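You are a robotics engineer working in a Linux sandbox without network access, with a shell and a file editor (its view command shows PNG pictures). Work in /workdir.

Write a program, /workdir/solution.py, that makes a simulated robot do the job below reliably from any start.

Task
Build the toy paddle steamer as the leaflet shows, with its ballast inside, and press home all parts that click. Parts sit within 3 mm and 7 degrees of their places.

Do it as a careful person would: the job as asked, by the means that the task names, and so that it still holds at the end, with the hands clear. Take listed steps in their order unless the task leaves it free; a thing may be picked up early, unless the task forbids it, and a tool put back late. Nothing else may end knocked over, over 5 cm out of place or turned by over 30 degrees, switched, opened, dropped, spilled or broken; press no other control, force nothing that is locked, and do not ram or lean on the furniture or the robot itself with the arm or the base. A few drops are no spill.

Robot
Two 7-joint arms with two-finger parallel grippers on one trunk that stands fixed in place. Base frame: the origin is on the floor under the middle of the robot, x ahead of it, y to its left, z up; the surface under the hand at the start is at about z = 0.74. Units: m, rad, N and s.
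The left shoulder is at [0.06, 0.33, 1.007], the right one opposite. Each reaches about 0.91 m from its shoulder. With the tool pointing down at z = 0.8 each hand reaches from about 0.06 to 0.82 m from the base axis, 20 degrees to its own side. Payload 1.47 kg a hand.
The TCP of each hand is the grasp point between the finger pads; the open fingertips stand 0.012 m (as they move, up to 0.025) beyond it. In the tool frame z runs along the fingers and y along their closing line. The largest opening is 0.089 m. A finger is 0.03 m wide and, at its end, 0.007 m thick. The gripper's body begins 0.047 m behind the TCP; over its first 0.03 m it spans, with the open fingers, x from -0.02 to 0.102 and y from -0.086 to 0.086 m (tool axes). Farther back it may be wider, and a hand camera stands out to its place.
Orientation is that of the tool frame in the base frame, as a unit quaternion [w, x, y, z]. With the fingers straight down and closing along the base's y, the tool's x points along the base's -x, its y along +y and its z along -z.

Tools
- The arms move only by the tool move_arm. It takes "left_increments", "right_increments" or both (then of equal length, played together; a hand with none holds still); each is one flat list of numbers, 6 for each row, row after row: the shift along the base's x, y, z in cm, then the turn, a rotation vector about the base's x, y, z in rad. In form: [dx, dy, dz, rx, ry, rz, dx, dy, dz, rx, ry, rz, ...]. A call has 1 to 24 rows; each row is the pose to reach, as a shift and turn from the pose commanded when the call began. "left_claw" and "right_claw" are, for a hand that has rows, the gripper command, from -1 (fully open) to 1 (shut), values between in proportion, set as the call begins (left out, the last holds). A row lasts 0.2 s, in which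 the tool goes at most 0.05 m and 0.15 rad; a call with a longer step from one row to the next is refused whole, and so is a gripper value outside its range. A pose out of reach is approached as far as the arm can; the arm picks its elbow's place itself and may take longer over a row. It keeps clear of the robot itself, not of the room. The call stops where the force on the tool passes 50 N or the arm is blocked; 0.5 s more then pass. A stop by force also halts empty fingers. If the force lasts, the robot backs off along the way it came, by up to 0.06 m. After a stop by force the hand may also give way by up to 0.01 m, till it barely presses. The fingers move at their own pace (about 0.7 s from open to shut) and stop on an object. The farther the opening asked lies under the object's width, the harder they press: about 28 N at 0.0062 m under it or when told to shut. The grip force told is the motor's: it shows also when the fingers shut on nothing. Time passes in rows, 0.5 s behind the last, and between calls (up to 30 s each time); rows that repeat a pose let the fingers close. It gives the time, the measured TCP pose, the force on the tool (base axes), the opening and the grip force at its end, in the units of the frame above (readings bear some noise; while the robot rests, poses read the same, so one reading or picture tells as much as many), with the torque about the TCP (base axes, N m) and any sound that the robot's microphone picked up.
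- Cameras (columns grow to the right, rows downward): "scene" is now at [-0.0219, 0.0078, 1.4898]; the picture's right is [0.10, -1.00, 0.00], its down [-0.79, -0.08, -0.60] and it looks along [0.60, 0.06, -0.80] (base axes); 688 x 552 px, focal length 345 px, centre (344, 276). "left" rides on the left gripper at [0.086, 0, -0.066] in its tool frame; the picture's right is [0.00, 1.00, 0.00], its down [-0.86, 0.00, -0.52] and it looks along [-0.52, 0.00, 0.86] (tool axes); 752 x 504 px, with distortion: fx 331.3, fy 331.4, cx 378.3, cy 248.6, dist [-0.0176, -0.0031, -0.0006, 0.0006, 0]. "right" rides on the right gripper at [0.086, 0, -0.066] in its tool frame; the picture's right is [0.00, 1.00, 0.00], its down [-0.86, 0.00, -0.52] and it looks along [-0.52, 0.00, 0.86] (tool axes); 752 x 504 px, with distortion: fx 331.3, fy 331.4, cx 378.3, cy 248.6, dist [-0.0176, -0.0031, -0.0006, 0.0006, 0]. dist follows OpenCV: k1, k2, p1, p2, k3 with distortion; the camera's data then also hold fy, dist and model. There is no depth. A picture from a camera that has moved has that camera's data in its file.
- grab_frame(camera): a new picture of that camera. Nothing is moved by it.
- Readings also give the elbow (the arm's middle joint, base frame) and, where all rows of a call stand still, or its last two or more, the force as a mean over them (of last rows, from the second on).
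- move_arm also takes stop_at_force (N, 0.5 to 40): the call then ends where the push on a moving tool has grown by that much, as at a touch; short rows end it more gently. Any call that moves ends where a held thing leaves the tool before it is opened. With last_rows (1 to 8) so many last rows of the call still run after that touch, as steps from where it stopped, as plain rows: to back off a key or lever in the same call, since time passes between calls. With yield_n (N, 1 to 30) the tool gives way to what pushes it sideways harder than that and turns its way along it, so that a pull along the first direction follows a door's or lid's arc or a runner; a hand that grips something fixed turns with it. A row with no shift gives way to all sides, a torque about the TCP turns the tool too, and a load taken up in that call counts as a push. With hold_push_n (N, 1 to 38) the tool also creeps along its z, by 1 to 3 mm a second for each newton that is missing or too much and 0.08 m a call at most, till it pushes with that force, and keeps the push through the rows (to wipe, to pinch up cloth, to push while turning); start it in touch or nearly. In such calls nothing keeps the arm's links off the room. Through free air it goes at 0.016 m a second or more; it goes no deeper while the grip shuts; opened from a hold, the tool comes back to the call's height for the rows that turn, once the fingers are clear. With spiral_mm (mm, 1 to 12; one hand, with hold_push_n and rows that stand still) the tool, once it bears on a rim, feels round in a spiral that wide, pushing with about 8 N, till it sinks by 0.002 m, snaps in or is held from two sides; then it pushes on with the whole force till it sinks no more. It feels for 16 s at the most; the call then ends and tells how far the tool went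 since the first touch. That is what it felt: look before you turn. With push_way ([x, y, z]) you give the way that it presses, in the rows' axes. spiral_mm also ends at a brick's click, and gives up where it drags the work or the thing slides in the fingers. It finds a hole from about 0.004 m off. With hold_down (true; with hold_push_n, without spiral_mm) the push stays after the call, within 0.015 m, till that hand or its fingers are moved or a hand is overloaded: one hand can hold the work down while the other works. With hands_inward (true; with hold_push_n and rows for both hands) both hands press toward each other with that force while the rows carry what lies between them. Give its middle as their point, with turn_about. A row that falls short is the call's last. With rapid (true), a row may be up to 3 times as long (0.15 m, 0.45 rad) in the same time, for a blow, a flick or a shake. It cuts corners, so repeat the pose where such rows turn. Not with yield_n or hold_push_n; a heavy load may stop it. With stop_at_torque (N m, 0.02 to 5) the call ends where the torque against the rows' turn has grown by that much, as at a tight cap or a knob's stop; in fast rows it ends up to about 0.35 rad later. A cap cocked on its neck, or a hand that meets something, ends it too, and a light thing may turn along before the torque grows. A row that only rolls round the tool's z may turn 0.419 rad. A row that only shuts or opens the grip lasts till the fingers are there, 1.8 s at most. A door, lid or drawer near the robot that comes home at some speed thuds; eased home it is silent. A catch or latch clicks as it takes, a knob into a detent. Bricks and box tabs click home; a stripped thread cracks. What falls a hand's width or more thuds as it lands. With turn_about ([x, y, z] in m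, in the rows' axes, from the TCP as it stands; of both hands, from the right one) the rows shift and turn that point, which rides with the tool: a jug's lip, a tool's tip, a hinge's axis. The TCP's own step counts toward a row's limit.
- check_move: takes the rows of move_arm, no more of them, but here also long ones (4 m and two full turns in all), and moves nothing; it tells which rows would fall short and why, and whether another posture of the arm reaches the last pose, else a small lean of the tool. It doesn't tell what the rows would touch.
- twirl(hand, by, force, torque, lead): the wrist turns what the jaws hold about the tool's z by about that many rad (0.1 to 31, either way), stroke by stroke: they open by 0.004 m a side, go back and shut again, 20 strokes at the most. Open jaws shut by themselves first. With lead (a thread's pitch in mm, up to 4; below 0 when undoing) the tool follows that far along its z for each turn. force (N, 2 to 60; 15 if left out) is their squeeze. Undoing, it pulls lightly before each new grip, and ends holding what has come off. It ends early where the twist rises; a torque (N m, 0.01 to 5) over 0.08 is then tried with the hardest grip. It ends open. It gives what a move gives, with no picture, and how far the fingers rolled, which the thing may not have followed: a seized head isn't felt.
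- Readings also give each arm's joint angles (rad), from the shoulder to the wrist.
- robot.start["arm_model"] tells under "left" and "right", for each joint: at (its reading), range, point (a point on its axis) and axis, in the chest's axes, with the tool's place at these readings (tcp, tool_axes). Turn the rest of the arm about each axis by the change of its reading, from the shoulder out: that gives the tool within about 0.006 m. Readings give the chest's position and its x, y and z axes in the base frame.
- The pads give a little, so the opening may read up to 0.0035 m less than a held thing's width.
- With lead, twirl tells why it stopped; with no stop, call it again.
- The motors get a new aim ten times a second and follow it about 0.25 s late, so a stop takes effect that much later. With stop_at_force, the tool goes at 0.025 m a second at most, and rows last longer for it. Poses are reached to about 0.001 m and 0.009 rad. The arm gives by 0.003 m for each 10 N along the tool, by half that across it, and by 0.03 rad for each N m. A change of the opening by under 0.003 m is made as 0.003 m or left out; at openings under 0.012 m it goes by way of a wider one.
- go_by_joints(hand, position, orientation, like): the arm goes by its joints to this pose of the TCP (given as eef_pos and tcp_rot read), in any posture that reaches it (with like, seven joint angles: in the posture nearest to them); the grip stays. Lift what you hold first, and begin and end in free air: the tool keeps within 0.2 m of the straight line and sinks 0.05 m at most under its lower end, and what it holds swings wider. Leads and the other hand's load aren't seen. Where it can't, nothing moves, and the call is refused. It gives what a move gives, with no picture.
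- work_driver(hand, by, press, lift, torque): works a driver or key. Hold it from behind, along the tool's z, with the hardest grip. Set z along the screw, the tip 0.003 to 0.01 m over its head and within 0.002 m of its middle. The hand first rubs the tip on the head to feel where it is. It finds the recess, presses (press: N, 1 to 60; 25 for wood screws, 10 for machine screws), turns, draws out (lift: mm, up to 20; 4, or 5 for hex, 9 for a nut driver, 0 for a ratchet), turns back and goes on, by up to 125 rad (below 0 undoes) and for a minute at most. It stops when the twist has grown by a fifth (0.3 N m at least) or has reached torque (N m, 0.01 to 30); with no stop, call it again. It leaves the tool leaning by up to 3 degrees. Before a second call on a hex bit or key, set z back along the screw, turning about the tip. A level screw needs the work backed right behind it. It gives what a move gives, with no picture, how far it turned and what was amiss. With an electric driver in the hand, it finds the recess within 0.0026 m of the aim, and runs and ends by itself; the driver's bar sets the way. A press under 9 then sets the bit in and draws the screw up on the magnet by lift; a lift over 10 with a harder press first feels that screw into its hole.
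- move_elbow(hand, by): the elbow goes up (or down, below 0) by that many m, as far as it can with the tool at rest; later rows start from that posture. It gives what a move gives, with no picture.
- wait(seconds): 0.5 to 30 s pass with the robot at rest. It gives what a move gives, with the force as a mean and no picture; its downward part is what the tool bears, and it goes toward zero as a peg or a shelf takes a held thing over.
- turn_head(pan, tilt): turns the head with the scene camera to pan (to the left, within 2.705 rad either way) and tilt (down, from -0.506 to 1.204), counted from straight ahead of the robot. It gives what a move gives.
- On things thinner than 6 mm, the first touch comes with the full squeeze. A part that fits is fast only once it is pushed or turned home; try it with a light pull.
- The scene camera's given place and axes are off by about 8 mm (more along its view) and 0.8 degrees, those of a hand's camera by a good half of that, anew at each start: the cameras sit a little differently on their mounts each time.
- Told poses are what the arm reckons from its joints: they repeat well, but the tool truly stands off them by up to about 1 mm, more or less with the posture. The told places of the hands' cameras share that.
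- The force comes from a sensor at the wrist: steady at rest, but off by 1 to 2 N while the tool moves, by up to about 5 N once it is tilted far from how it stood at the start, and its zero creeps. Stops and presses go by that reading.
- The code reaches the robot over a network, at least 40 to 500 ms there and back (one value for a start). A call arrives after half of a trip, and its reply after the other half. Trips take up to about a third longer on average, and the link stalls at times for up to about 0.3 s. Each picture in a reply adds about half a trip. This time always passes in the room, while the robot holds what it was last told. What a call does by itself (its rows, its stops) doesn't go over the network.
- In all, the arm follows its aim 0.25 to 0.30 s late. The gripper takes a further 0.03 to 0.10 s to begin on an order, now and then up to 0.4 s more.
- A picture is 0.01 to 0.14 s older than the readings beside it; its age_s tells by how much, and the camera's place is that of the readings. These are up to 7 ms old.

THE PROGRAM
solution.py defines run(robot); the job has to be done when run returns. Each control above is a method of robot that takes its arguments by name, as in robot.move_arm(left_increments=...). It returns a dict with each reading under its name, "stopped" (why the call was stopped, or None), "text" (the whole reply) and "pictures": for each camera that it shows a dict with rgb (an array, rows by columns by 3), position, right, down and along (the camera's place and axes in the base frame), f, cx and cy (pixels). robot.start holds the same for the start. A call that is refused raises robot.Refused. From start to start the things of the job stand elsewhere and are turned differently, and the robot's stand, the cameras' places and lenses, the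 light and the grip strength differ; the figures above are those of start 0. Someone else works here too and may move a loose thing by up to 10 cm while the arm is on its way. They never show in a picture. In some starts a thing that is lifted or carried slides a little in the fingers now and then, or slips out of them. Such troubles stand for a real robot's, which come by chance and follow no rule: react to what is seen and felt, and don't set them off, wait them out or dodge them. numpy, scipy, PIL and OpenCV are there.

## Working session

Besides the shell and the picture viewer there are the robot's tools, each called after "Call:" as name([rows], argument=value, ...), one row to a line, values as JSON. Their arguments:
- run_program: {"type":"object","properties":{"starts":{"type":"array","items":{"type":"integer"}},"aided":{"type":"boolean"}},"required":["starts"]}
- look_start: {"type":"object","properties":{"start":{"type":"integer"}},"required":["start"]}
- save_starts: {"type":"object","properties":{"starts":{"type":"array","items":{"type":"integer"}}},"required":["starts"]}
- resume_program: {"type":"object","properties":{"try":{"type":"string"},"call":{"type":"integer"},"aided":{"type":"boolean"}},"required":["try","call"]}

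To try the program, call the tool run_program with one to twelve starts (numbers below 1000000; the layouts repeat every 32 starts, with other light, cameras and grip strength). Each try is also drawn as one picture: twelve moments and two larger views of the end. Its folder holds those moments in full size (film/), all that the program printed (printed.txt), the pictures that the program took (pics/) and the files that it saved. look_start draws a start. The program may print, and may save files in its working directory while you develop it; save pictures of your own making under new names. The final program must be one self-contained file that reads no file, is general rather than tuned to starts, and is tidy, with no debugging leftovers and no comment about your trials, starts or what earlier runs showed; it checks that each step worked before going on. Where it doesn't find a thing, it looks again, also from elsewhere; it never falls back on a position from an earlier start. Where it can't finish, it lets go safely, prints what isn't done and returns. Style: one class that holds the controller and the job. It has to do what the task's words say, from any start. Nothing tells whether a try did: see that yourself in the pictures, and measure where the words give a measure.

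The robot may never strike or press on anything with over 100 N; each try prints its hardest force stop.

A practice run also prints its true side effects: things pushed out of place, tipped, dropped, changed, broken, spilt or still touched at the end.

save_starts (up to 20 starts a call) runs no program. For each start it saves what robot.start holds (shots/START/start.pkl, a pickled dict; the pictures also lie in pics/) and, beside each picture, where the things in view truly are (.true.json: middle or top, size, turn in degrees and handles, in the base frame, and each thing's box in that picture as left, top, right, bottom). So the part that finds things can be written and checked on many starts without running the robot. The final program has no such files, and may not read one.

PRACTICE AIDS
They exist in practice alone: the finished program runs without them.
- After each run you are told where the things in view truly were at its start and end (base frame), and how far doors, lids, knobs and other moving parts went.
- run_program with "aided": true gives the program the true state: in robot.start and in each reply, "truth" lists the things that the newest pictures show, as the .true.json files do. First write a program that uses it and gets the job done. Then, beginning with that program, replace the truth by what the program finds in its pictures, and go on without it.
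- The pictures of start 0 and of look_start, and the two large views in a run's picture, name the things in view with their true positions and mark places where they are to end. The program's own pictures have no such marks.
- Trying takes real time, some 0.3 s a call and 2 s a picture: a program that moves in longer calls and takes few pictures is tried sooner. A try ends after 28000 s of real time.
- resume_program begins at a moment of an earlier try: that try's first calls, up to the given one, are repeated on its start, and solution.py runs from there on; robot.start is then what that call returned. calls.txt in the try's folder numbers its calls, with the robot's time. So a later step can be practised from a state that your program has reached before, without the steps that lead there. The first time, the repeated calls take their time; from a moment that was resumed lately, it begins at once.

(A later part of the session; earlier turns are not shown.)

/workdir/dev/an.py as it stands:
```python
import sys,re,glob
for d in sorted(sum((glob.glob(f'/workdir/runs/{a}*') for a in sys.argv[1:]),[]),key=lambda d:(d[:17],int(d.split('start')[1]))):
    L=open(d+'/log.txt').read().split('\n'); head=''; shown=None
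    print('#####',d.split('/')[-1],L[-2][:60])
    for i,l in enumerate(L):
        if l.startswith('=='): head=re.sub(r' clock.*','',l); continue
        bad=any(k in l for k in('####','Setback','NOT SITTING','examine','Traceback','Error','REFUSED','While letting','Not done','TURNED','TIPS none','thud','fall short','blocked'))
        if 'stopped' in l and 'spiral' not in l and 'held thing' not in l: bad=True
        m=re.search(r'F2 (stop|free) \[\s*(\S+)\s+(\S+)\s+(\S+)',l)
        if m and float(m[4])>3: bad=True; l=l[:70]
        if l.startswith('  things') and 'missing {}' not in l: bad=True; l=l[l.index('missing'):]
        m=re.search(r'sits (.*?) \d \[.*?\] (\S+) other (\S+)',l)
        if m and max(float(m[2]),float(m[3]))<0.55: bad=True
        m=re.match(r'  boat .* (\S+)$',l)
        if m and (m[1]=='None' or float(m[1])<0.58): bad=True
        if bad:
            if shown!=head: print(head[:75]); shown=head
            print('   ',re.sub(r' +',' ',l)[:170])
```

Call:
run_program(starts=[38,39,40,41,43,46,98,108], aided=true)

```text
start 38: the program ran to its end; ended at 1111 s after 536 calls; force stops 0; side effects: none; picture: runs/029_start38/film.png
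truly, at the start (base frame, m): toy hull middle [0.566, 0.058, 0.76], turned 78.0 degrees; ballast block middle [0.429, 0.179, 0.748], turned -62.0 degrees; paddle wheel middle [0.448, 0.287, 0.762], turned -108.0 degrees; funnel band middle [0.629, -0.372, 0.747], turned 178.0 degrees; funnel band middle [0.398, -0.086, 0.747], turned -50.0 degrees; toy mast middle [0.513, -0.306, 0.781], turned -90.0 degrees; life ring middle [0.448, -0.204, 0.744], turned 154.0 degrees; main deck middle [0.605, 0.501, 0.753], turned 16.0 degrees; long cabin middle [0.598, 0.282, 0.755], turned 79.0 degrees; sun deck middle [0.385, 0.479, 0.752], turned 73.0 degrees; wheelhouse middle [0.551, -0.198, 0.753], turned 156.0 degrees; wheelhouse roof middle [0.396, -0.001, 0.747], turned 147.0 degrees; toy funnel middle [0.682, -0.355, 0.75], turned -127.0 degrees; toy barrel middle [0.652, -0.119, 0.749], turned 62.0 degrees; toy funnel middle [0.447, -0.142, 0.75], turned -106.0 degrees; toy barrel middle [0.451, -0.072, 0.749], turned -24.0 degrees
truly, at the end (base frame, m): toy hull middle [0.572, 0.061, 0.76], turned 78.0 degrees; paddle wheel middle [0.549, -0.052, 0.77], turned -102.0 degrees; funnel band middle [0.566, 0.032, 0.846], turned -118.0 degrees; funnel band middle [0.56, 0.003, 0.846], turned -108.0 degrees; toy mast middle [0.592, 0.159, 0.816], turned 19.0 degrees; life ring middle [0.592, 0.159, 0.783], turned -157.0 degrees; main deck middle [0.577, 0.085, 0.782], turned 78.0 degrees; long cabin middle [0.567, 0.04, 0.794], turned -102.0 degrees; sun deck middle [0.567, 0.04, 0.813], turned 78.0 degrees; wheelhouse middle [0.574, 0.07, 0.826], turned -102.0 degrees; wheelhouse roof middle [0.574, 0.07, 0.841], turned 78.0 degrees; toy funnel middle [0.566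, 0.032, 0.836], turned 123.0 degrees; toy barrel middle [0.601, 0.116, 0.79], turned 167.0 degrees; toy funnel middle [0.56, 0.004, 0.836], turned -132.0 degrees; toy barrel middle [0.566, 0.124, 0.791], turned 153.0 degrees; mast lamp middle [0.592, 0.159, 0.852], turned 120.0 degrees
The paddle steamer is built.

start 39: the program ran to its end; ended at 1280 s after 615 calls; force stops 0; side effects: none; picture: runs/029_start39/film.png
truly, at the start (base frame, m): toy hull middle [0.708, 0.151, 0.76], turned -4.0 degrees; ballast block middle [0.637, 0.034, 0.748], turned -167.0 degrees; paddle wheel middle [0.557, 0.324, 0.762], turned -99.0 degrees; funnel band middle [0.628, -0.308, 0.747], turned -130.0 degrees; funnel band middle [0.534, -0.273, 0.747], turned 120.0 degrees; toy mast middle [0.778, -0.304, 0.781], turned -102.0 degrees; life ring middle [0.677, -0.235, 0.744], turned 88.0 degrees; main deck middle [0.736, 0.28, 0.753], turned -14.0 degrees; long cabin middle [0.616, 0.46, 0.755], turned -111.0 degrees; sun deck middle [0.5, 0.149, 0.752], turned -36.0 degrees; wheelhouse middle [0.457, 0.289, 0.753], turned -31.0 degrees; wheelhouse roof middle [0.575, -0.173, 0.747], turned 173.0 degrees; toy funnel middle [0.567, -0.066, 0.75], turned -141.0 degrees; toy barrel middle [0.73, -0.044, 0.749], turned 161.0 degrees; toy funnel middle [0.677, -0.172, 0.75], turned 65.0 degrees; toy barrel middle [0.786, 0.029, 0.749], turned -133.0 degrees
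truly, at the end (base frame, m): toy hull middle [0.544, 0.02, 0.76], turned 61.0 degrees; paddle wheel middle [0.488, -0.081, 0.77], turned -119.0 degrees; funnel band middle [0.53, -0.006, 0.846], turned -84.0 degrees; funnel band middle [0.516, -0.032, 0.846], turned -178.0 degrees; toy mast middle [0.593, 0.107, 0.816], turned -54.0 degrees; life ring middle [0.592, 0.107, 0.783], turned 118.0 degrees; main deck middle [0.556, 0.041, 0.782], turned 61.0 degrees; long cabin middle [0.534, 0.001, 0.794], turned 61.0 degrees; sun deck middle [0.534, 0.001, 0.813], turned 61.0 degrees; wheelhouse middle [0.549, 0.028, 0.826], turned -119.0 degrees; wheelhouse roof middle [0.549, 0.028, 0.841], turned -119.0 degrees; toy funnel middle [0.53, -0.006, 0.836], turned 93.0 degrees; toy barrel middle [0.558, 0.081, 0.79], turned 149.0 degrees; toy funnel middle [0.516, -0.032, 0.836], turned -44.0 degrees; toy barrel middle [0.589, 0.064, 0.791], turned -131.0 degrees; mast lamp middle [0.593, 0.107, 0.852], turned -66.0 degrees
Setback: the cabin has slipped out of the fingers.
Setback: the barrel has slipped out of the fingers.
The paddle steamer is built.

start 40: the program ran to its end; ended at 1214 s after 602 calls; force stops 0; side effects: none; picture: runs/029_start40/film.png
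truly, at the start (base frame, m): toy hull middle [0.634, -0.065, 0.76], turned -177.0 degrees; ballast block middle [0.625, 0.119, 0.748], turned 170.0 degrees; paddle wheel middle [0.447, 0.221, 0.762], turned -68.0 degrees; funnel band middle [0.71, -0.344, 0.747], turned 20.0 degrees; funnel band middle [0.462, -0.273, 0.747], turned -96.0 degrees; toy mast middle [0.791, -0.273, 0.781], turned -73.0 degrees; life ring middle [0.575, -0.169, 0.744], turned -95.0 degrees; main deck middle [0.803, 0.375, 0.753], turned -174.0 degrees; long cabin middle [0.63, 0.326, 0.755], turned -87.0 degrees; sun deck middle [0.542, 0.503, 0.752], turned -77.0 degrees; wheelhouse middle [0.518, -0.27, 0.753], turned 6.0 degrees; wheelhouse roof middle [0.727, 0.069, 0.747], turned 87.0 degrees; toy funnel middle [0.749, 0.147, 0.75], turned -62.0 degrees; toy barrel middle [0.454, -0.012, 0.749], turned -14.0 degrees; toy funnel middle [0.547, -0.413, 0.75], turned -167.0 degrees; toy barrel middle [0.41, -0.093, 0.749], turned 109.0 degrees
truly, at the end (base frame, m): toy hull middle [0.603, -0.044, 0.76], turned 121.0 degrees; paddle wheel middle [0.662, -0.144, 0.77], turned -59.0 degrees; funnel band middle [0.633, -0.094, 0.846], turned -25.0 degrees; funnel band middle [0.618, -0.07, 0.846], turned -169.0 degrees; toy mast middle [0.551, 0.042, 0.816], turned -1.0 degrees; life ring middle [0.55, 0.041, 0.783], turned -140.0 degrees; main deck middle [0.59, -0.023, 0.782], turned 121.0 degrees; long cabin middle [0.614, -0.063, 0.794], turned -58.0 degrees; sun deck middle [0.614, -0.063, 0.813], turned 122.0 degrees; wheelhouse middle [0.598, -0.036, 0.826], turned -58.0 degrees; wheelhouse roof middle [0.598, -0.036, 0.841], turned 121.0 degrees; toy funnel middle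 [0.618, -0.069, 0.836], turned -178.0 degrees; toy barrel middle [0.556, -0.002, 0.79], turned -99.0 degrees; toy funnel middle [0.633, -0.094, 0.836], turned -89.0 degrees; toy barrel middle [0.587, 0.017, 0.791], turned 61.0 degrees; mast lamp middle [0.551, 0.042, 0.852], turned -69.0 degrees
Setback: the barrel has slipped out of the fingers.
The paddle steamer is built.

start 41: the program ran to its end; ended at 1866 s after 794 calls; force stops 0; side effects: none; picture: runs/029_start41/film.png
truly, at the start (base frame, m): toy hull middle [0.6, -0.059, 0.76], turned -93.0 degrees; ballast block middle [0.544, 0.345, 0.748], turned 31.0 degrees; paddle wheel middle [0.442, 0.102, 0.762], turned -67.0 degrees; funnel band middle [0.727, -0.158, 0.747], turned -169.0 degrees; funnel band middle [0.468, 0.01, 0.747], turned 178.0 degrees; toy mast middle [0.58, -0.37, 0.781], turned -94.0 degrees; life ring middle [0.73, -0.295, 0.744], turned 15.0 degrees; main deck middle [0.669, 0.183, 0.753], turned -17.0 degrees; long cabin middle [0.542, 0.465, 0.755], turned -120.0 degrees; sun deck middle [0.763, 0.375, 0.752], turned 28.0 degrees; wheelhouse middle [0.436, -0.143, 0.753], turned -71.0 degrees; wheelhouse roof middle [0.494, -0.248, 0.747], turned 38.0 degrees; toy funnel middle [0.637, -0.27, 0.75], turned 168.0 degrees; toy barrel middle [0.539, -0.48, 0.749], turned -4.0 degrees; toy funnel middle [0.829, -0.337, 0.75], turned 96.0 degrees; toy barrel middle [0.719, -0.08, 0.749], turned 13.0 degrees
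truly, at the end (base frame, m): toy hull middle [0.606, -0.066, 0.76], turned -96.0 degrees; paddle wheel middle [0.617, 0.05, 0.77], turned -96.0 degrees; funnel band middle [0.609, -0.035, 0.846], turned -97.0 degrees; funnel band middle [0.612, -0.007, 0.846], turned -156.0 degrees; toy mast middle [0.597, -0.165, 0.816], turned -86.0 degrees; life ring middle [0.596, -0.165, 0.783], turned 1.0 degrees; main deck middle [0.604, -0.089, 0.782], turned -96.0 degrees; long cabin middle [0.608, -0.044, 0.794], turned 85.0 degrees; sun deck middle [0.608, -0.044, 0.813], turned -95.0 degrees; wheelhouse middle [0.605, -0.075, 0.826], turned -95.0 degrees; wheelhouse roof middle [0.605, -0.075, 0.841], turned 84.0 degrees; toy funnel middle [0.612, -0.007, 0.836], turned 55.0 degrees; toy barrel middle [0.582, -0.124, 0.791], turned 59.0 degrees; toy funnel middle [0.609, -0.036, 0.836], turned -153.0 degrees; toy barrel middle [0.618, -0.127, 0.791], turned -51.0 degrees; mast lamp middle [0.597, -0.165, 0.852], turned 96.0 degrees
Setback: the cabin is not where it was.
Setback: the barrel has slipped out of the fingers.
The paddle steamer is built.

start 43: the program ran to its end; ended at 1085 s after 551 calls; force stops 0; side effects: none; picture: runs/029_start43/film.png
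truly, at the start (base frame, m): toy hull middle [0.59, -0.046, 0.76], turned 76.0 degrees; ballast block middle [0.367, -0.018, 0.748], turned -158.0 degrees; paddle wheel middle [0.404, 0.173, 0.762], turned -102.0 degrees; funnel band middle [0.367, -0.214, 0.747], turned 25.0 degrees; funnel band middle [0.695, -0.467, 0.747], turned 170.0 degrees; toy mast middle [0.645, -0.382, 0.781], turned -65.0 degrees; life ring middle [0.671, -0.314, 0.744], turned -37.0 degrees; main deck middle [0.731, 0.269, 0.753], turned 100.0 degrees; long cabin middle [0.452, 0.301, 0.755], turned 172.0 degrees; sun deck middle [0.569, 0.171, 0.752], turned 51.0 degrees; wheelhouse middle [0.519, -0.245, 0.753], turned 64.0 degrees; wheelhouse roof middle [0.438, -0.322, 0.747], turned 4.0 degrees; toy funnel middle [0.501, -0.322, 0.75], turned -128.0 degrees; toy barrel middle [0.645, -0.212, 0.749], turned 101.0 degrees; toy funnel middle [0.723, -0.167, 0.75], turned -94.0 degrees; toy barrel middle [0.402, -0.134, 0.749], turned -32.0 degrees
truly, at the end (base frame, m): toy hull middle [0.596, -0.046, 0.76], turned 76.0 degrees; paddle wheel middle [0.569, -0.159, 0.77], turned -103.0 degrees; funnel band middle [0.582, -0.103, 0.846], turned -19.0 degrees; funnel band middle [0.588, -0.075, 0.846], turned -112.0 degrees; toy mast middle [0.619, 0.051, 0.816], turned -34.0 degrees; life ring middle [0.619, 0.051, 0.783], turned -36.0 degrees; main deck middle [0.601, -0.023, 0.782], turned 76.0 degrees; long cabin middle [0.591, -0.067, 0.794], turned -104.0 degrees; sun deck middle [0.591, -0.067, 0.813], turned 76.0 degrees; wheelhouse middle [0.598, -0.037, 0.826], turned 76.0 degrees; wheelhouse roof middle [0.598, -0.037, 0.841], turned 76.0 degrees; toy funnel middle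 [0.589, -0.075, 0.836], turned 122.0 degrees; toy barrel middle [0.592, 0.017, 0.79], turned 136.0 degrees; toy funnel middle [0.582, -0.103, 0.836], turned -88.0 degrees; toy barrel middle [0.627, 0.008, 0.79], turned -118.0 degrees; mast lamp middle [0.619, 0.051, 0.852], turned 70.0 degrees
The paddle steamer is built.

start 46: the program ran to its end; ended at 1328 s after 598 calls; force stops 0; side effects: none; picture: runs/029_start46/film.png
truly, at the start (base frame, m): toy hull middle [0.62, 0.136, 0.76], turned -90.0 degrees; ballast block middle [0.496, 0.225, 0.748], turned 159.0 degrees; paddle wheel middle [0.45, 0.306, 0.762], turned -104.0 degrees; funnel band middle [0.455, -0.214, 0.747], turned -170.0 degrees; funnel band middle [0.749, -0.15, 0.747], turned -166.0 degrees; toy mast middle [0.575, -0.258, 0.781], turned -67.0 degrees; life ring middle [0.444, -0.081, 0.744], turned 167.0 degrees; main deck middle [0.779, 0.456, 0.753], turned 130.0 degrees; long cabin middle [0.518, 0.571, 0.755], turned 45.0 degrees; sun deck middle [0.605, 0.34, 0.752], turned 112.0 degrees; wheelhouse middle [0.481, 0.104, 0.753], turned -50.0 degrees; wheelhouse roof middle [0.512, -0.114, 0.747], turned 1.0 degrees; toy funnel middle [0.746, 0.052, 0.75], turned -49.0 degrees; toy barrel middle [0.6, -0.053, 0.749], turned -149.0 degrees; toy funnel middle [0.739, 0.163, 0.75], turned -62.0 degrees; toy barrel middle [0.693, -0.056, 0.749], turned -171.0 degrees
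truly, at the end (base frame, m): toy hull middle [0.627, 0.134, 0.76], turned -91.0 degrees; paddle wheel middle [0.629, 0.25, 0.77], turned -90.0 degrees; funnel band middle [0.627, 0.164, 0.846], turned 176.0 degrees; funnel band middle [0.628, 0.193, 0.846], turned -62.0 degrees; toy mast middle [0.626, 0.034, 0.816], turned -52.0 degrees; life ring middle [0.625, 0.034, 0.783], turned -177.0 degrees; main deck middle [0.627, 0.11, 0.782], turned -91.0 degrees; long cabin middle [0.628, 0.156, 0.794], turned -91.0 degrees; sun deck middle [0.628, 0.156, 0.813], turned -91.0 degrees; wheelhouse middle [0.627, 0.125, 0.826], turned -91.0 degrees; wheelhouse roof middle [0.627, 0.125, 0.841], turned -91.0 degrees; toy funnel middle [0.628, 0.164, 0.836], turned -91.0 degrees; toy barrel middle [0.608, 0.074, 0.79], turned 135.0 degrees; toy funnel middle [0.628, 0.193, 0.836], turned 59.0 degrees; toy barrel middle [0.644, 0.074, 0.79], turned 108.0 degrees; mast lamp middle [0.626, 0.034, 0.852], turned -15.0 degrees
Setback: the deck has slipped out of the fingers.
The paddle steamer is built.

start 98: the program ran to its end; ended at 1219 s after 460 calls; force stops 0; side effects: none; picture: runs/029_start98/film.png
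truly, at the start (base frame, m): toy hull middle [0.595, 0.121, 0.76], turned -70.0 degrees; ballast block middle [0.472, 0.232, 0.748], turned -96.0 degrees; paddle wheel middle [0.526, 0.359, 0.762], turned -65.0 degrees; funnel band middle [0.413, 0.134, 0.747], turned -124.0 degrees; funnel band middle [0.545, -0.048, 0.747], turned 173.0 degrees; toy mast middle [0.551, -0.288, 0.781], turned -125.0 degrees; life ring middle [0.672, -0.155, 0.744], turned 88.0 degrees; main deck middle [0.752, 0.21, 0.753], turned -92.0 degrees; long cabin middle [0.583, 0.529, 0.755], turned 120.0 degrees; sun deck middle [0.454, 0.472, 0.752], turned 79.0 degrees; wheelhouse middle [0.401, -0.169, 0.753], turned 43.0 degrees; wheelhouse roof middle [0.733, -0.138, 0.747], turned -30.0 degrees; toy funnel middle [0.532, -0.126, 0.75], turned -169.0 degrees; toy barrel middle [0.63, -0.103, 0.749], turned 35.0 degrees; toy funnel middle [0.784, 0.055, 0.75], turned 131.0 degrees; toy barrel middle [0.465, -0.194, 0.749], turned 72.0 degrees
truly, at the end (base frame, m): toy hull middle [0.596, 0.12, 0.76], turned -70.0 degrees; paddle wheel middle [0.557, 0.229, 0.77], turned 110.0 degrees; funnel band middle [0.413, 0.134, 0.747], turned -124.0 degrees; funnel band middle [0.545, -0.048, 0.747], turned 173.0 degrees; toy mast middle [0.551, -0.288, 0.781], turned -125.0 degrees; life ring middle [0.672, -0.155, 0.744], turned 88.0 degrees; main deck middle [0.604, 0.097, 0.782], turned -70.0 degrees; long cabin middle [0.589, 0.141, 0.794], turned -70.0 degrees; sun deck middle [0.694, 0.19, 0.752], turned -162.0 degrees; wheelhouse middle [0.401, -0.169, 0.753], turned 43.0 degrees; wheelhouse roof middle [0.733, -0.138, 0.747], turned -30.0 degrees; toy funnel middle [0.532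, -0.126, 0.75], turned -169.0 degrees; toy barrel middle [0.63, -0.103, 0.749], turned 35.0 degrees; toy funnel middle [0.784, 0.055, 0.75], turned 131.0 degrees; toy barrel middle [0.465, -0.194, 0.749], turned 72.0 degrees; mast lamp middle [0.409, 0.182, 0.749], turned -58.0 degrees
Setback: the wheel has slipped out of the fingers.
Setback: the wheel has slipped out of the fingers.
Setback: the deck has slipped out of the fingers.
Setback: the deck has slipped out of the fingers.
Setback: the cabin has slipped out of the fingers.
Setback: the sun deck has slipped out of the fingers.
Setback: the sun deck has slipped out of the fingers.
Setback: the sun deck cannot be gripped where it lies.
Setback: the sun deck cannot be gripped where it lies.
Setback: the sun deck cannot be gripped where it lies.
Setback: the sun deck cannot be gripped where it lies.
Not done: the sun deck is not fitted; the aft funnel is not fitted; the fore funnel is not fitted; the aft band is not fitted; the fore band is not fitted; the wheelhouse is not fitted; the roof is not fitted; the life ring is not fitted; the port barrel is not fitted; the starboard barrel is not fitted; the mast is not fitted; the mast lamp is not fitted.

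start 108: the program ran to its end; ended at 2079 s after 722 calls; force stops 0; side effects: steamer cabin on the floor; picture: runs/029_start108/film.png
truly, at the start (base frame, m): toy hull middle [0.653, 0.06, 0.76], turned -15.0 degrees; ballast block middle [0.613, 0.235, 0.748], turned -119.0 degrees; paddle wheel middle [0.508, 0.193, 0.762], turned -77.0 degrees; funnel band middle [0.544, -0.232, 0.747], turned 141.0 degrees; funnel band middle [0.468, -0.323, 0.747], turned -27.0 degrees; toy mast middle [0.76, -0.377, 0.781], turned -94.0 degrees; life ring middle [0.68, -0.278, 0.744], turned 76.0 degrees; main deck middle [0.804, 0.328, 0.753], turned -42.0 degrees; long cabin middle [0.606, 0.388, 0.755], turned -90.0 degrees; sun deck middle [0.507, 0.386, 0.752], turned -147.0 degrees; wheelhouse middle [0.725, -0.106, 0.753], turned 42.0 degrees; wheelhouse roof middle [0.505, -0.096, 0.747], turned -77.0 degrees; toy funnel middle [0.595, -0.059, 0.75], turned 107.0 degrees; toy barrel middle [0.613, -0.32, 0.749], turned -68.0 degrees; toy funnel middle [0.513, -0.167, 0.75], turned -72.0 degrees; toy barrel middle [0.742, -0.209, 0.749], turned -101.0 degrees
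truly, at the end (base frame, m): toy hull middle [0.479, 0.428, 0.76], turned -1.0 degrees; paddle wheel middle [0.362, 0.431, 0.77], turned 179.0 degrees; funnel band middle [0.544, -0.232, 0.747], turned 141.0 degrees; funnel band middle [0.468, -0.323, 0.747], turned -27.0 degrees; toy mast middle [0.76, -0.377, 0.781], turned -94.0 degrees; life ring middle [0.68, -0.278, 0.744], turned 76.0 degrees; main deck middle [0.503, 0.427, 0.782], turned -1.0 degrees; long cabin middle [-0.37, 0.302, 0.015], turned -33.0 degrees; sun deck middle [0.497, 0.494, 0.752], turned 179.0 degrees; wheelhouse middle [0.725, -0.106, 0.753], turned 42.0 degrees; wheelhouse roof middle [0.505, -0.096, 0.747], turned -77.0 degrees; toy funnel middle [0.595, -0.059, 0.75], turned 107.0 degrees; toy barrel middle [0.613, -0.32, 0.749], turned -68.0 degrees; toy funnel middle [0.513, -0.167, 0.75], turned -72.0 degrees; mast lamp middle [0.633, -0.468, 0.749], turned 51.0 degrees; mast holder middle [0.76, -0.377, 0.749], turned -94.0 degrees
Setback: the cabin has slipped out of the fingers.
Setback: the long cabin is not to be seen.
Setback: the long cabin is not to be seen.
Setback: the long cabin is not to be seen.
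Setback: the long cabin is not to be seen.
Setback: the long cabin is not to be seen.
Not done: the long cabin is not fitted; the sun deck is not fitted; the aft funnel is not fitted; the fore funnel is not fitted; the aft band is not fitted; the fore band is not fitted; the wheelhouse is not fitted; the roof is not fitted; the life ring is not fitted; the port barrel is not fitted; the starboard barrel is not fitted; the mast is not fitted; the mast lamp is not fitted.
```

```bash
cd /workdir; python dev/an.py 029 | cut -c1-170 | head -150
```

```text
##### 029_start38 end 536 1111.2 1459 done 17 fast 10
##### 029_start39 end 615 1279.9 1648 done 17 fast 10
== [130] cabin -> long cabin left cost 1.5 w47.2 tilt 20/20 at [615. 458.]
    Setback: the cabin has slipped out of the fingers.
     examine cabin at [614. 455. 755.] found 0.92 at [614. 455. 755.] rest (0, 0) perched False
== [157] cabin -> long cabin left cost 1.5 w47.2 tilt 20/20 at [614. 455.]
     [181] F2 stop [-2.6 -1. 8.3 -1.2 -0. -0.1] f [-0.1 -0.1 0.9] ope
== [476] barrel -> (90, 0) left cost 12.1 w22 tilt 30/30 at [786.  28.]
    Setback: the barrel has slipped out of the fingers.
     examine barrel at [664. -94. 749.] found 0.77 at [665. -94. 749.] rest (90, 0) perched False
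##### 029_start40 end 602 1214.4 1523 done 17 fast 10
== [466] barrel -> (90, 0) right cost 6.9 w18 tilt 0/0 at [454. -12.]
    Setback: the barrel has slipped out of the fingers.
     examine barrel at [479. -7. 749.] found 0.68 at [479. -7. 749.] rest (90, 0) perched False
##### 029_start41 end 794 1865.5 2267 done 17 fast 10

     examine mast at [612. 203. 760.] found 0.72 at [572. 209. 746.] rest (90, 0) perched True
     examine barrel at [720. -81. 748.] found 0.68 at [720. -81. 749.] rest (90, 0) perched False
== [156] cabin -> long cabin left cost 1.6 w47.2 tilt 0/0 at [542. 465.]
    Setback: the cabin is not where it was.
     examine cabin at [615. 398. 755.] found 0.94 at [615. 398. 755.] rest (0, 0) perched False
     examine mast at [391. -18. 760.] None
     examine mast at [424. 10. 784.] None
     examine mast at [401. 635. 760.] None
     examine mast at [ 901. -646. 760.] None
     examine mast at [902. 225. 868.] None
     examine mast at [ 589. -116. 784.] None
     examine mast at [ 581. -370. 781.] found 0.67 at [ 581. -370. 781.] rest (0, 0) perched False
== [568] barrel -> (90, 0) right cost 5.8 w18 tilt 0/0 at [ 540. -480.]
    Setback: the barrel has slipped out of the fingers.
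     [591] move_arm thud
     examine barrel at [556. -38. 760.] None
     examine barrel at [788. 64. 760.] None
     examine barrel at [802. 23. 748.] None
     examine barrel at [ 718. -235. 749.] found 0.66 at [ 718. -235. 749.] rest (90, 0) perched False
##### 029_start43 end 551 1085.4 1334 done 17 fast 10

     examine roof at [ 437. -321. 748.] found 0.85 at [ 439. -323. 748.] rest (0, 0) perched False
##### 029_start46 end 598 1327.6 1661 done 17 fast 10
== [98] deck -> main deck left cost 5.1 w40 tilt 10/10 at [779. 456.]
    Setback: the deck has slipped out of the fingers.
     examine deck at [733. 380. 753.] found 0.88 at [733. 380. 753.] rest (0, 0) perched False
##### 029_start98 end 460 1219.1 1252 done 5 fast 2
== [78] wheel -> paddle wheel left cost 1.3 w27.6 tilt 20/25 at [525. 359.]
    #### harness drops wheel [531.8 330.7 795.2]
    Setback: the wheel has slipped out of the fingers.
     examine wheel at [535. 337. 760.] found 0.72 at [539. 338. 766.] rest (30, 0) perched True
== [121] wheel -> paddle wheel left cost 1.4 w27.6 tilt 20/25 at [515. 325.
    #### harness drops wheel [524.5 306. 797.1]
    Setback: the wheel has slipped out of the fingers.
     examine wheel at [520. 301. 762.] found 0.76 at [520. 301. 762.] rest (0, 0) perched False
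== [169] deck -> main deck left cost 3.2 w40 tilt 0/0 at [752. 210.]
    #### harness drops deck [662.5 151.3 804.9]
    Setback: the deck has slipped out of the fingers.
     examine deck at [679. 164. 753.] found 0.81 at [679. 164. 753.] rest (0, 0) perched False
== [198] deck -> main deck left cost 2.6 w40 tilt 0/0 at [679. 164.]
    #### harness drops deck [663.2 154.2 821.9]
    Setback: the deck has slipped out of the fingers.
     examine deck at [667. 163. 753.] found 0.81 at [667. 163. 753.] rest (0, 0) perched False
== [252] cabin -> long cabin left cost 1.5 w47.2 tilt 20/20 at [582. 529.]
    #### harness drops cabin [567.7 349.6 795.8]
    Setback: the cabin has slipped out of the fingers.
     examine cabin at [571. 343. 755.] found 0.87 at [571. 343. 755.] rest (0, 0) perched False
== [306] sun deck -> sun deck left cost 1.7 w54 tilt 10/10 at [454. 472.]
    #### harness drops sun deck [612.4 150.2 837.8]
    Setback: the sun deck has slipped out of the fingers.
     examine sun deck at [706. 188. 752.] found 0.77 at [705. 189. 752.] rest (180, 0) perched True
== [340] sun deck -> (-70, 0) left cost 8.4 w54 tilt 35/70 at [705. 189.]
    #### harness drops sun deck [686.3 252.7 806.2]
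    Setback: the sun deck has slipped out of the fingers.
     examine sun deck at [711. 245. 748.] found 0.73 at [712. 245. 753.] rest (180, 0) perched True
    Setback: the sun deck cannot be gripped where it lies.
     examine sun deck at [691. 221. 748.] found 0.77 at [693. 221. 753.] rest (180, 0) perched True
    Setback: the sun deck cannot be gripped where it lies.
     examine sun deck at [694. 199. 748.] found 0.80 at [695. 199. 753.] rest (180, 0) perched True
    Setback: the sun deck cannot be gripped where it lies.
     examine sun deck at [694. 199. 748.] found 0.75 at [694. 198. 753.] rest (180, 0) perched True
    Setback: the sun deck cannot be gripped where it lies.
    Not done: the sun deck is not fitted; the aft funnel is not fitted; the fore funnel is not fitted; the aft band is not fitted; the fore band is not fitted; the wheelh
##### 029_start108 end 722 2078.9 2149 done 4 fast 1
== [138] cabin -> long cabin left cost 2.1 w47.2 tilt 20/20 at [606. 388.]
    Setback: the cabin has slipped out of the fingers.
     [151] move_arm thud, thud
     boat [0. 0. 0. 0. 0. 0.] 0.01
     boat [0. 0. 0. 0. 0. 0.] 0.0
     examine sun deck at [496. 495. 752.] found 0.73 at [497. 495. 752.] rest (0, 0) perched False
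     examine cabin at [482. 438. 784.] None
     examine cabin at [532. 439. 772.] None
     examine cabin at [ 972. -278. 832.] None
     examine cabin at [544. 430. 772.] None
     examine cabin at [ 603. -676. 760.] None
     examine cabin at [494. 429. 784.] None
    missing {'cabin': 1} hull [503. 427.6] -1 reach [527.8]
    Setback: the long cabin is not to be seen.
     examine cabin at [476. 445. 796.] None
     examine cabin at [717. 640. 760.] None
     examine cabin at [485. 437. 784.] None
     examine cabin at [534. 431. 784.] None
     examine cabin at [ 973. -277. 832.] None
     examine cabin at [541. 430. 772.] None
     examine cabin at [ 604. -675. 760.] None
     examine cabin at [490. 431. 796.] None
    missing {'cabin': 1} hull [503.1 427.6] -1 reach [527.9]
    Setback: the long cabin is not to be seen.
     examine cabin at [476. 444. 796.] None
     examine cabin at [716. 640. 760.] None
     examine cabin at [484. 437. 784.] None
     examine cabin at [561. 437. 820.] None
     examine cabin at [ 973. -277. 832.] None
     examine cabin at [544. 430. 772.] None
     examine cabin at [ 603. -675. 760.] None
     examine cabin at [ 843. -676. 760.] None
    missing {'cabin': 1} hull [503.1 427.5] -1 reach [527.9]
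    Setback: the long cabin is not to be seen.
     examine cabin at [476. 444. 796.] None
     examine cabin at [714. 640. 760.] None
     examine cabin at [484. 437. 784.] None
     examine cabin at [533. 431. 784.] None
     examine cabin at [ 972. -279. 832.] None
     examine cabin at [543. 430. 772.] None
     examine cabin at [ 602. -675. 760.] None
     examine cabin at [490. 431. 796.] None
    missing {'cabin': 1} hull [503.1 427.3] -1 reach [528.]
    Setback: the long cabin is not to be seen.
     examine cabin at [476. 445. 796.] None
     examine cabin at [714. 640. 760.] None
     examine cabin at [484. 439. 784.] None
     examine cabin at [560. 439. 820.] None
     examine cabin at [ 970. -278. 844.] None
     examine cabin at [542. 430. 772.] None
     examine cabin at [ 602. -675. 760.] None
     examine cabin at [491. 431. 796.] None
    missing {'cabin': 1} hull [503.1 427.6] -1 reach [528.]
    Setback: the long cabin is not to be seen.
    Not done: the long cabin is not fitted; the sun deck is not fitted; the aft funnel is not fitted; the fore funnel is not fitted; the aft band is not fitted; the fore 
```

```bash
cd /workdir; grep -n -B22 -A12 "== \[138\]" runs/029_start108/log.txt | cut -c1-220; sed -n 136,154p runs/029_start108/calls.txt | tr '\n' ';'; ls runs/029_start108/film
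```

```text
12-  boat [-0.2 -0.7 -0.1  0.1 -0.  -0.1] 0.84
13-  [77] F4 stop [ 1.  -0.8  5.8  0.1 -0.3 -0. ] f [ 0.3 -0.1  0.5] open 0.1 [ 0.2  1.8 -0.1  0.8 -0.3]
14-  push grip none 5/1@1.3 9/2@1.2 9/1@1.2 11/1@1.2 0/1@1.3
15-      [83] spiral stopped in row 2 (left hand): it sank and bears again, or is held from two sides 
16-  [84] F2 stop [-2.   4.8 -0.5 -0.3 -0.1 -0.1] f [ 0.3 -0.5  0.2] open 0.1 [ 0.2  1.8 -0.1  0.7 -0.3]
17-  push grip none 4/1@-0.5 11/3@-0.4 0/0@-0.4
18-  boat [-0.7  3.6  0.1 -0.1  0.  -0. ] 0.83
19-  sits ballast 1 [-0.   0.2 -0.2 -0.3 -0.1 -0.2] 0.70 other 0.96 [-0.1  0.4 -0.9 -2.3 -2.1  0. ]
20-== [90] wheel -> paddle wheel left cost 1.3 w27.6 tilt 20/20 at [507. 194.] clock 240.2 real 364
21-  picked [ 0.  -0.4 -0.1] score 0.82 open -0.0 [0.1 1.9 0.1 1.1 0.4]
22-  held [-0.3  0.4 -0.2  0.3 -0.2  0. ] 0.74 other 0.75 [-0.3  0.4 -0.2  0.3 -0.2  0. ]
23-  boat [ 0.3 -0.2  0.3  0.  -0.1 -0.1] 0.73
24-  [107] F4 free [ 0.4  0.2  0.4 -0.1  0.3 -0.1] f [ 0.5 -0.6 -0.1] open -0.3 [ 0.3  1.4 -0.2  1.4 -0. ]
25-  boat [-0.3 -0.  -0.1  0.  -0.   0. ] 0.76
26-  sits paddle wheel 1 [ 0.4  0.2 -0.2 -0.1  0.3 -0.1] 0.90 other 0.89 [ 0.7 -0.   0.2 -0.1  0.2 -0.2]
27-== [110] deck -> main deck left cost 4.0 w40 tilt 10/10 at [803. 329.] clock 276.9 real 403
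28-  picked [-0.2 -0.3 -0.1] score 0.80 open -0.1 [ 0.1  1.   0.1  1.  -0.8]
29-  held [ 0.6 -0.1  0.5  0.  -0.  -0.1] 0.59 other 0.62 [ 0.5 -0.2  1.1  0.1 -0.3 -0.1]
30-  boat [ 0.5  0.2 -0.3 -0.   0.1  0.1] 0.79
31-  [126] F4 stop [ 0.6 -0.5  2.1  0.2  0.   0.1] f [ 0.2 -0.1  0.4] open -0.1 [-0.4  1.8  0.   0.7  1.3]
32-      [130] move_arm  snap
33-  push grip CLICK 4/1@1.8 11/2@1.6 15/4@1.5 18/4@0.4 1/2@0.4
34:== [138] cabin -> long cabin left cost 2.1 w47.2 tilt 20/20 at [606. 388.] clock 330.6 real 452
35-  picked [ 0.1  0.2 -0.1] score 0.98 open -0.4 [0.  1.8 0.4 0.9 1. ]
36-      [147] astray left [ 0.3 -0.7  4.9  0.3 -0.4 -0. ] [0.2 0.7 0.2 1.4 0.2 1.1 1.1]
37-      [148] astray left [ 0.8 -1.2  4.5  0.3 -0.   0. ] [0.2 0.7 0.2 1.4 0.2 1.2 1.1]
38-      [149] astray left [-1.3  2.3 -9.2 -0.4  0.6 -0. ] [-0.3 -0.1 -0.   2.   0.   1.3 -0. ]
39-      [150] move_arm stopped in row 7 (left hand): the held thing left the tool 
40-Setback: the cabin has slipped out of the fingers.
41-      [151] move_arm  thud, thud
42-  boat [0. 0. 0. 0. 0. 0.] 0.01
43-  recognised; adrift True missing {'sun deck': 1, 'cabin': 1}
44-  boat [0. 0. 0. 0. 0. 0.] 0.0
45-  boat [-0.1  0.1  0.6  0.  -0.   0. ] 0.87
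46-  recognised; adrift False missing {'sun deck': 1, 'cabin': 1}
136 327.7 s move_arm;137 330.6 s move_arm;138 330.7 s grab_frame;139 333.9 s move_arm;140 335.5 s move_arm;141 338.9 s move_arm;142 339.1 s grab_frame;143 340.2 s move_arm;144 343.4 s move_arm;145 345.2 s move_arm;146 346.9 s move_arm;147 350.7 s move_arm;148 352.1 s move_arm;149 357.1 s move_arm;150 359.2 s move_arm;151 360.6 s move_arm;152 362.7 s move_arm;153 364.9 s move_arm;154 366.6 s move_arm;00_0s.png
01_45s.png
02_112s.png
03_223s.png
04_317s.png
05_452s.png
06_668s.png
07_927s.png
08_1245s.png
09_1545s.png
10_1812s.png
11_2079s.png
```

View /workdir/runs/029_start108/film.png

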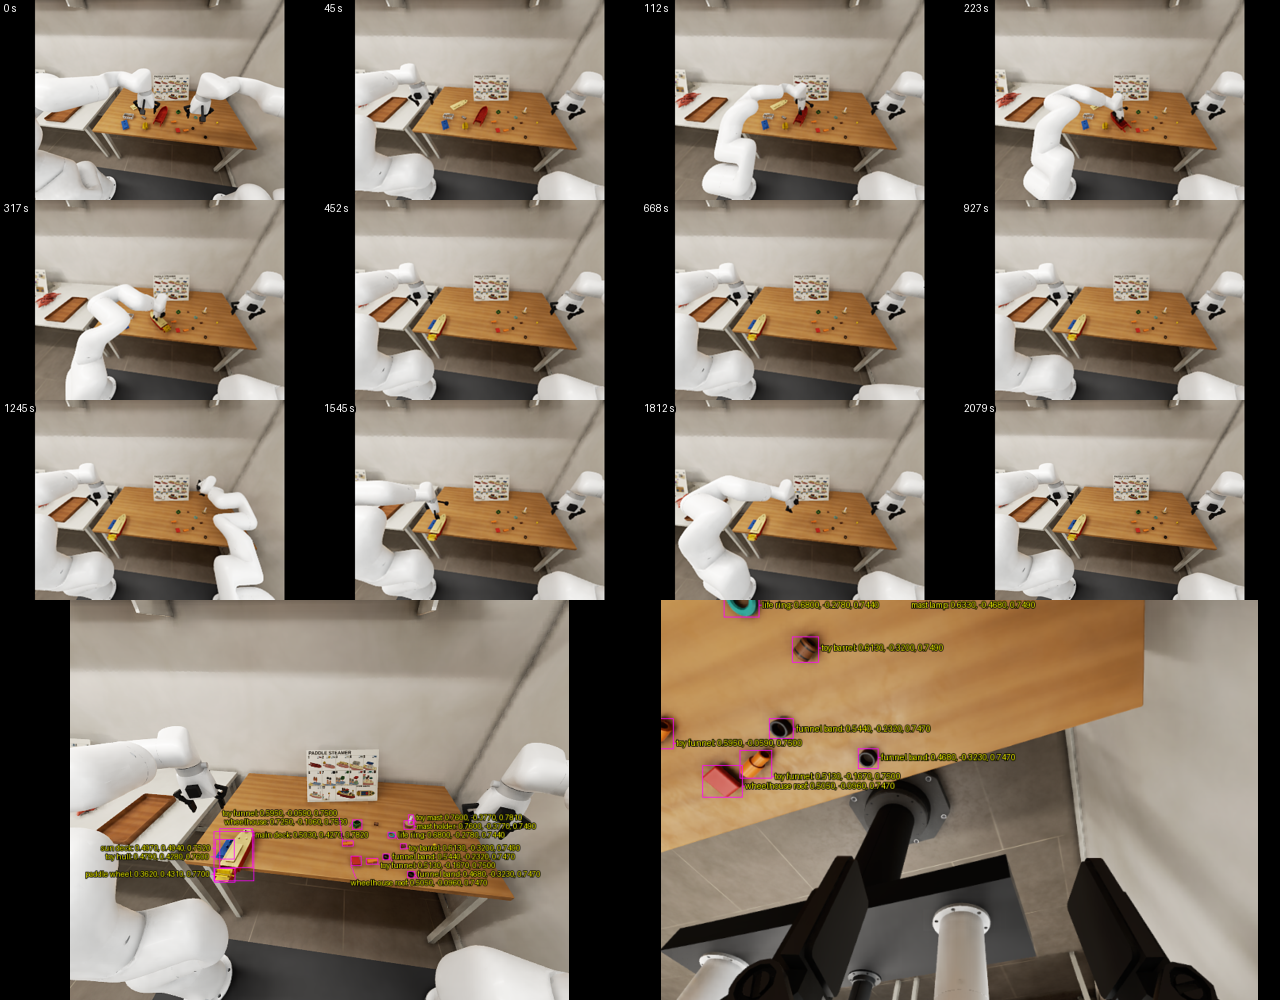

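```bash
cd /workdir; head -8 runs/029_start41/log.txt | cut -c1-330; grep -h "things" runs/02[69]_*/log.txt | grep -o "mast:[0-9.]*" | sort | uniq -c | awk '{printf "%s×%s ", $2,$1}'; ls runs/029_start41/v00*.pkl | head -30 | xargs -n1 basename | tr '\n' ' '; cat dev/t_stock.py | head -30; cat src/d_vision.py
```

```text
cwd /workdir/runs/029_start41 41
  examine mast at [612. 203. 760.] found 0.72 at [572. 209. 746.] rest (90, 0) perched True
  examine barrel at [720. -81. 748.] found 0.68 at [720. -81. 749.] rest (90, 0) perched False
errors [ 6.1 -0.5  2.8 -4.6 10.4 -3.7  5.1 -0.3 -0.6  1.2] [ 1.6  2.6 -6.8 -4.4 -6.6  0.1  5.9 -0.7  0.  -0.8]
  things deck:0.84 sun deck:0.73 wheel:0.73 cabin:0.79 wheelhouse:0.78 roof:0.74 ring:0.73 lamp:0.64 funnel:0.64 funnel:0.51 ballast:0.85 band:0.62 band:0.54 barrel:0.56 mast:0.72 barrel:0.68 missing {} hull [599.5 -84.1] -93 reach [612.6]
== [62] ballast -> ballast left cost 2.3 w50 tilt 0/0 at [544. 344.] clock 216.4 real 561
  picked [ 0.7 -0.4  0.1] score 0.75 open 0.0 [ 0.1  2.2 -0.1  0.6 -1. ]
  held [-0.6  0.  -0.2  0.1 -1.2 -0.1] 0.93 other 0.93 [-0.8 -0.  -0.1  0.1 -1.2 -0.1]
mast:0.00×13 mast:0.50×1 mast:0.57×1 mast:0.59×1 mast:0.60×2 mast:0.62×1 mast:0.64×1 mast:0.65×2 mast:0.66×2 mast:0.67×2 mast:0.68×2 mast:0.69×5 mast:0.70×1 mast:0.71×1 mast:0.72×4 mast:0.73×4 mast:0.75×1 mast:0.77×2 mast:0.80×1 mast:0.82×2 mast:0.83×6 mast:0.90×1 mast:0.92×1 mast:0.93×3 mast:0.94×1 v0008_examine_mast.pkl v0010_examine_mast.pkl v0012_examine_mast.pkl v0014_examine_mast.pkl v0016_examine_mast.pkl v0018_examine_mast.pkl v0022_examine_mast.pkl v0024_examine_mast.pkl v0026_examine_mast.pkl v0028_examine_mast.pkl v0030_examine_mast.pkl v0032_examine_mast.pkl v0036_examine_mast.pkl v0039_examine_mast.pkl v0043_examine_mast.pkl v0046_examine_mast.pkl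 v0050_examine_mast.pkl v0052_examine_mast.pkl v0054_examine_mast.pkl v0058_examine_barrel.pkl v0060_examine_barrel.pkl v0062_examine_barrel.pkl v0067_pick_ballast.pkl v0074_sight_ballast.pkl v0076_sight_ballast.pkl v0092_sits_ballast.pkl v0097_pick_wheel.pkl exec(open('/workdir/dev/lib.py').read())
for a in sys.argv[1:]:
    V=[load_dump(f) for f in sorted(glob.glob(a+'/v*survey.pkl'))[:12]]; t0=time.time()
    s=int(a.split('start')[1]); TH=start_truth(s) if os.path.exists(f'shots/{s}') else []
    TB,L=find_table(V); T=[L]; out=[]
    for k,K in KINDS.items():
        F=find(k,V,TB,T,K.count); T+=F
        for t in F:
            c=[u for u in TH if u.kind==k]; u=min(c,key=lambda u:norm(middle_of(u)-middle_of(t))) if c else None
            bad=u is not None and norm(middle_of(u)-middle_of(t))>4
            out.append(f"{k[:6]}:{t.score:.2f}"+(f"{rest_of(t)}" if rest_of(t)!=K.rests[0] else '')+(' BAD' if bad else '')+(f"[{hole_evidence(t,V)*np.sign(u.pose[:3,2]@t.pose[:3,2]):.2f}]" if k=='barrel' and u is not None else ''))
        if len(F)<K.count: out.append('MISSING '+k)
    print(a[5:],round(time.time()-t0),' '.join(out),flush=True)


# ---------------------------------------------------------------- cameras

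def new_view(picture, errors=np.zeros(10), screens=()):
    """A picture with its camera's pose and optics; screens are things that stand before the lens."""
    axes = np.array([picture["right"], picture["down"], picture["along"]]).T
    told = frame(1000 * np.array(picture["position"]), Rotation.from_matrix(axes).as_matrix())
    image = cv2.GaussianBlur(picture["rgb"].astype(np.float32), (0, 0), 0.7)
    optics = np.array([picture["f"], picture.get("fy", picture["f"]), picture["cx"], picture["cy"],
                       *picture.get("dist", np.zeros(5))])
    view = Record(told=told, optics=optics, image=image, screens=list(screens))
    correct(view, errors)
    return view


def correct(view, errors):
    """errors: the camera's shift and turn on its mount, then those of its focal length, centre and k1."""
    view.pose = view.told @ nudged(np.eye(4), errors[:6])
    view.focal, view.centre = view.optics[:2] * (1 + errors[6]), view.optics[2:4] + errors[7:9]
    view.lens = view.optics[4:] + np.r_[errors[9], 0, 0, 0, 0]


def project(view, points):
    local = apply(inv(view.pose), points)
    x, y = (local[:, :2] / np.maximum(local[:, 2:], 1)).T
    k1, k2, p1, p2, k3 = view.lens
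    square = np.minimum(x * x + y * y, 3)
    gain = 1 + square * (k1 + square * (k2 + square * k3))
    return np.c_[x * gain + 2 * p1 * x * y + p2 * (square + 2 * x * x),
                 y * gain + p1 * (square + 2 * y * y) + 2 * p2 * x * y] * view.focal + view.centre


def on_level(view, pixels, z):
    """Where the lines of sight through these pixels meet the height z."""
    flat = (np.reshape(pixels, (-1, 1, 2)) - view.centre) / view.focal
    flat = cv2.undistortPoints(flat, np.eye(3), view.lens).reshape(-1, 2)
    rays = np.c_[flat, np.ones(len(flat))] @ view.pose[:3, :3].T
    return view.pose[:3, 3] + rays * (z - view.pose[2, 3]) / np.minimum(rays[:, 2:], -1e-3)


def pick_from(image, pixels, method=cv2.INTER_LINEAR):
    return cv2.remap(image, pixels.astype(np.float32), None, method, borderMode=cv2.BORDER_REPLICATE)


def in_sight(view, points, others):
    """Which points are in the picture and not behind one of the others."""
    pixels, eye = project(view, points), view.pose[:3, 3]
    seen = (pixels > 4).all(1) & (pixels < np.array(view.image.shape[1::-1]) - 5).all(1)
    seen &= (points - eye) @ view.pose[:3, 2] > 25
    for other in [*others, *view.screens]:
        back = inv(other.pose)
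        if seen.any():
            seen[seen] = ~hidden(other.shape, apply(back, eye), apply(back, points[seen]))
    return seen


def visible_edges(view, thing, others=()):
    points, normals, outline, clear = contour(thing.shape, apply(inv(thing.pose), view.pose[:3, 3]))
    seen = in_sight(view, apply(thing.pose, clear), [other for other in others if other is not thing])
    return apply(thing.pose, points[seen]), normals[seen] @ thing.pose[:3, :3].T, outline[seen]


def edge_pixels(view, points, normals):
    """The edges' pixels, their directions in the picture and the pixels to a millimetre."""
    pixels = project(view, points)
    step = 10 * (project(view, points + 0.1 * normals) - pixels)
    return pixels, unit(step), norm(step, axis=1)


# ---------------------------------------------------------------- fitting shapes to pictures

def match(view, thing, others, reach):
    """Looks across each of the thing's edges for an edge in the picture: reach pixels each way, more if it is close."""
    points, normals, outline = visible_edges(view, thing, others)
    if len(points) < 4:
        return None
    pixels, ways, scale = edge_pixels(view, points, normals)
    reach = round(2 * reach * np.clip(np.median(scale) / 2.2, 1, 2.5)) / 2
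    steps = np.arange(-reach - 1.5, reach + 1.6, 0.5)
    line, side = pixels[:, None] + steps[:, None] * ways[:, None], ways[:, None, ::-1] * (1, -1)
    left, middle, right = (pick_from(view.image, line + k * side, cv2.INTER_CUBIC) for k in (-1, 0, 1))
    profile = (left + middle + right) / 3
    across = norm(profile[:, 4:] - profile[:, :-4], axis=2) / 2
    strength = np.maximum(across - 0.35 * norm(left - right, axis=2)[:, 2:-2], 0)[:, 1:-1]
    peaks = (across[:, 1:-1] >= across[:, 2:]) & (across[:, 1:-1] > across[:, :-2])
    row, expected, window = np.arange(len(points)), np.zeros(len(points)), reach
    if reach > 3:
        # First the shift and turn of all edges together that suit best, then each edge near that.
        arms = pixels - pixels.mean(0)
        effects = np.c_[ways, (arms * side[:, 0]).sum(1) / max(norm(arms, axis=1).max(), 2 * reach)]
        moves = (np.mgrid[-8:9, -8:9, -8:9:2] * max(1, reach / 8)).reshape(3, -1)
        sizes = (norm(moves[:2], axis=0) + abs(moves[2])) / reach
        moves, some = moves[:, sizes <= 1], row[::len(row) // 250 + 1]
        support = np.minimum(strength, 12)[some[:, None], np.round(2 * (effects[some] @ moves + reach)).astype(int)]
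        expected = effects @ moves[:, (support.sum(0) * (1 - 0.2 * sizes[sizes <= 1] ** 2)).argmax()]
        window = max(3, 0.4 * reach)
    merit = peaks * np.sqrt(strength) * np.exp(-((steps[3:-3] - expected[:, None]) / window) ** 2)
    best = merit.argmax(1)
    before, peak, after = (across[row, best + k] for k in range(3))
    found = merit[row, best] > 0
    miss = found * (steps[best + 3] + 0.25 * (before - after) / np.minimum(before - 2 * peak + after, -1e-6))
    weight = found * np.clip((strength[row, best] - 2) / 7, 0, 1)
    trust = weight / (1 + (4 * (miss - expected) / window) ** 2) / (0.12 + 0.02 * scale ** 2) / np.sqrt(len(points))
    return Record(view=view, thing=thing, points=apply(inv(thing.pose), points), outline=outline, ways=ways,
                  normals=normals @ view.pose[:3, :3] * scale[:, None], pixels=pixels + miss[:, None] * ways,
                  borne=weight * (abs(miss) < np.maximum(1, 0.35 * scale)), trust=trust)


def freedom(members, origin, spread):
    """Things that may move as one about origin; spread: how far, along and round its axes.
    With no origin, the members are views that share their camera's errors."""
    return Record(members=members, poses=[member.pose for member in members], origin=origin,
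                  spread=np.array(spread, float), step=np.zeros(len(spread)))


def slopes(m, points, unknown):
    """How a match's errors change with the unknown's step."""
    normals = m.normals @ m.view.pose[:3, :3].T
    origin = m.view.pose if unknown.origin is None else unknown.origin
    rows = np.c_[normals @ origin[:3, :3], np.cross(points - origin[:3, 3], normals) @ origin[:3, :3]]
    if unknown.origin is None:
        out = m.pixels - m.view.centre
        zoom = (out * m.ways).sum(1)
        return np.c_[-rows, zoom, m.ways, zoom * ((out / m.view.focal) ** 2).sum(1)]
    return rows


def solve(matches, unknowns):
    """One least-squares step for all the unknowns."""
    ends = np.cumsum([len(unknown.step) for unknown in unknowns])
    stiffness = np.concatenate([unknown.spread ** -2 for unknown in unknowns])
    normal, pull = np.diag(stiffness), -stiffness * np.concatenate([unknown.step for unknown in unknowns])
    for m in matches:
        points = apply(m.thing.pose, m.points)
        error = ((project(m.view, points) - m.pixels) * m.ways).sum(1)
        rows = np.zeros((len(points), len(pull)))
        for end, unknown in zip(ends, unknowns):
            if any(member is m.thing or member is m.view for member in unknown.members):
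                rows[:, end - len(unknown.step):end] = slopes(m, points, unknown)
        # Blur swells or shrinks an outline as a whole, which must not be taken for distance.
        swell, give = rows.T @ (m.trust * m.outline), m.trust @ m.outline + 16
        normal += rows.T @ (rows * m.trust[:, None]) - np.outer(swell, swell) / give
        pull -= rows.T @ (m.trust * error) - swell * ((m.trust * m.outline) @ error) / give
    for unknown, step in zip(unknowns, np.split(np.linalg.solve(normal, pull), ends[:-1])):
        unknown.step = unknown.step + step
        for member, pose in zip(unknown.members, unknown.poses):
            if unknown.origin is None:
                correct(member, unknown.step)
            else:
                member.pose = unknown.origin @ nudged(np.eye(4), unknown.step) @ inv(unknown.origin) @ pose


def fit(views, groups, others, reaches=(6, 4, 2.5, 1.5, 1.5), mounts=()):
    """Moves the groups till their edges lie on those in the views. Gives the last matches."""
    matches = []
    for reach in reaches:
        matches = [match(view, thing, others, reach) for view in views for group in groups for thing in group.members]
        matches = [m for m in matches if m]
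        solve(matches, [*groups, *mounts])
    return matches


def edge_count(matches):
    return sum(len(m.points) for m in matches)


def agreement(matches, least=12):
    """The share of the edges in sight that the pictures bear out."""
    return sum(m.borne.sum() for m in matches) / max(edge_count(matches), least)
```

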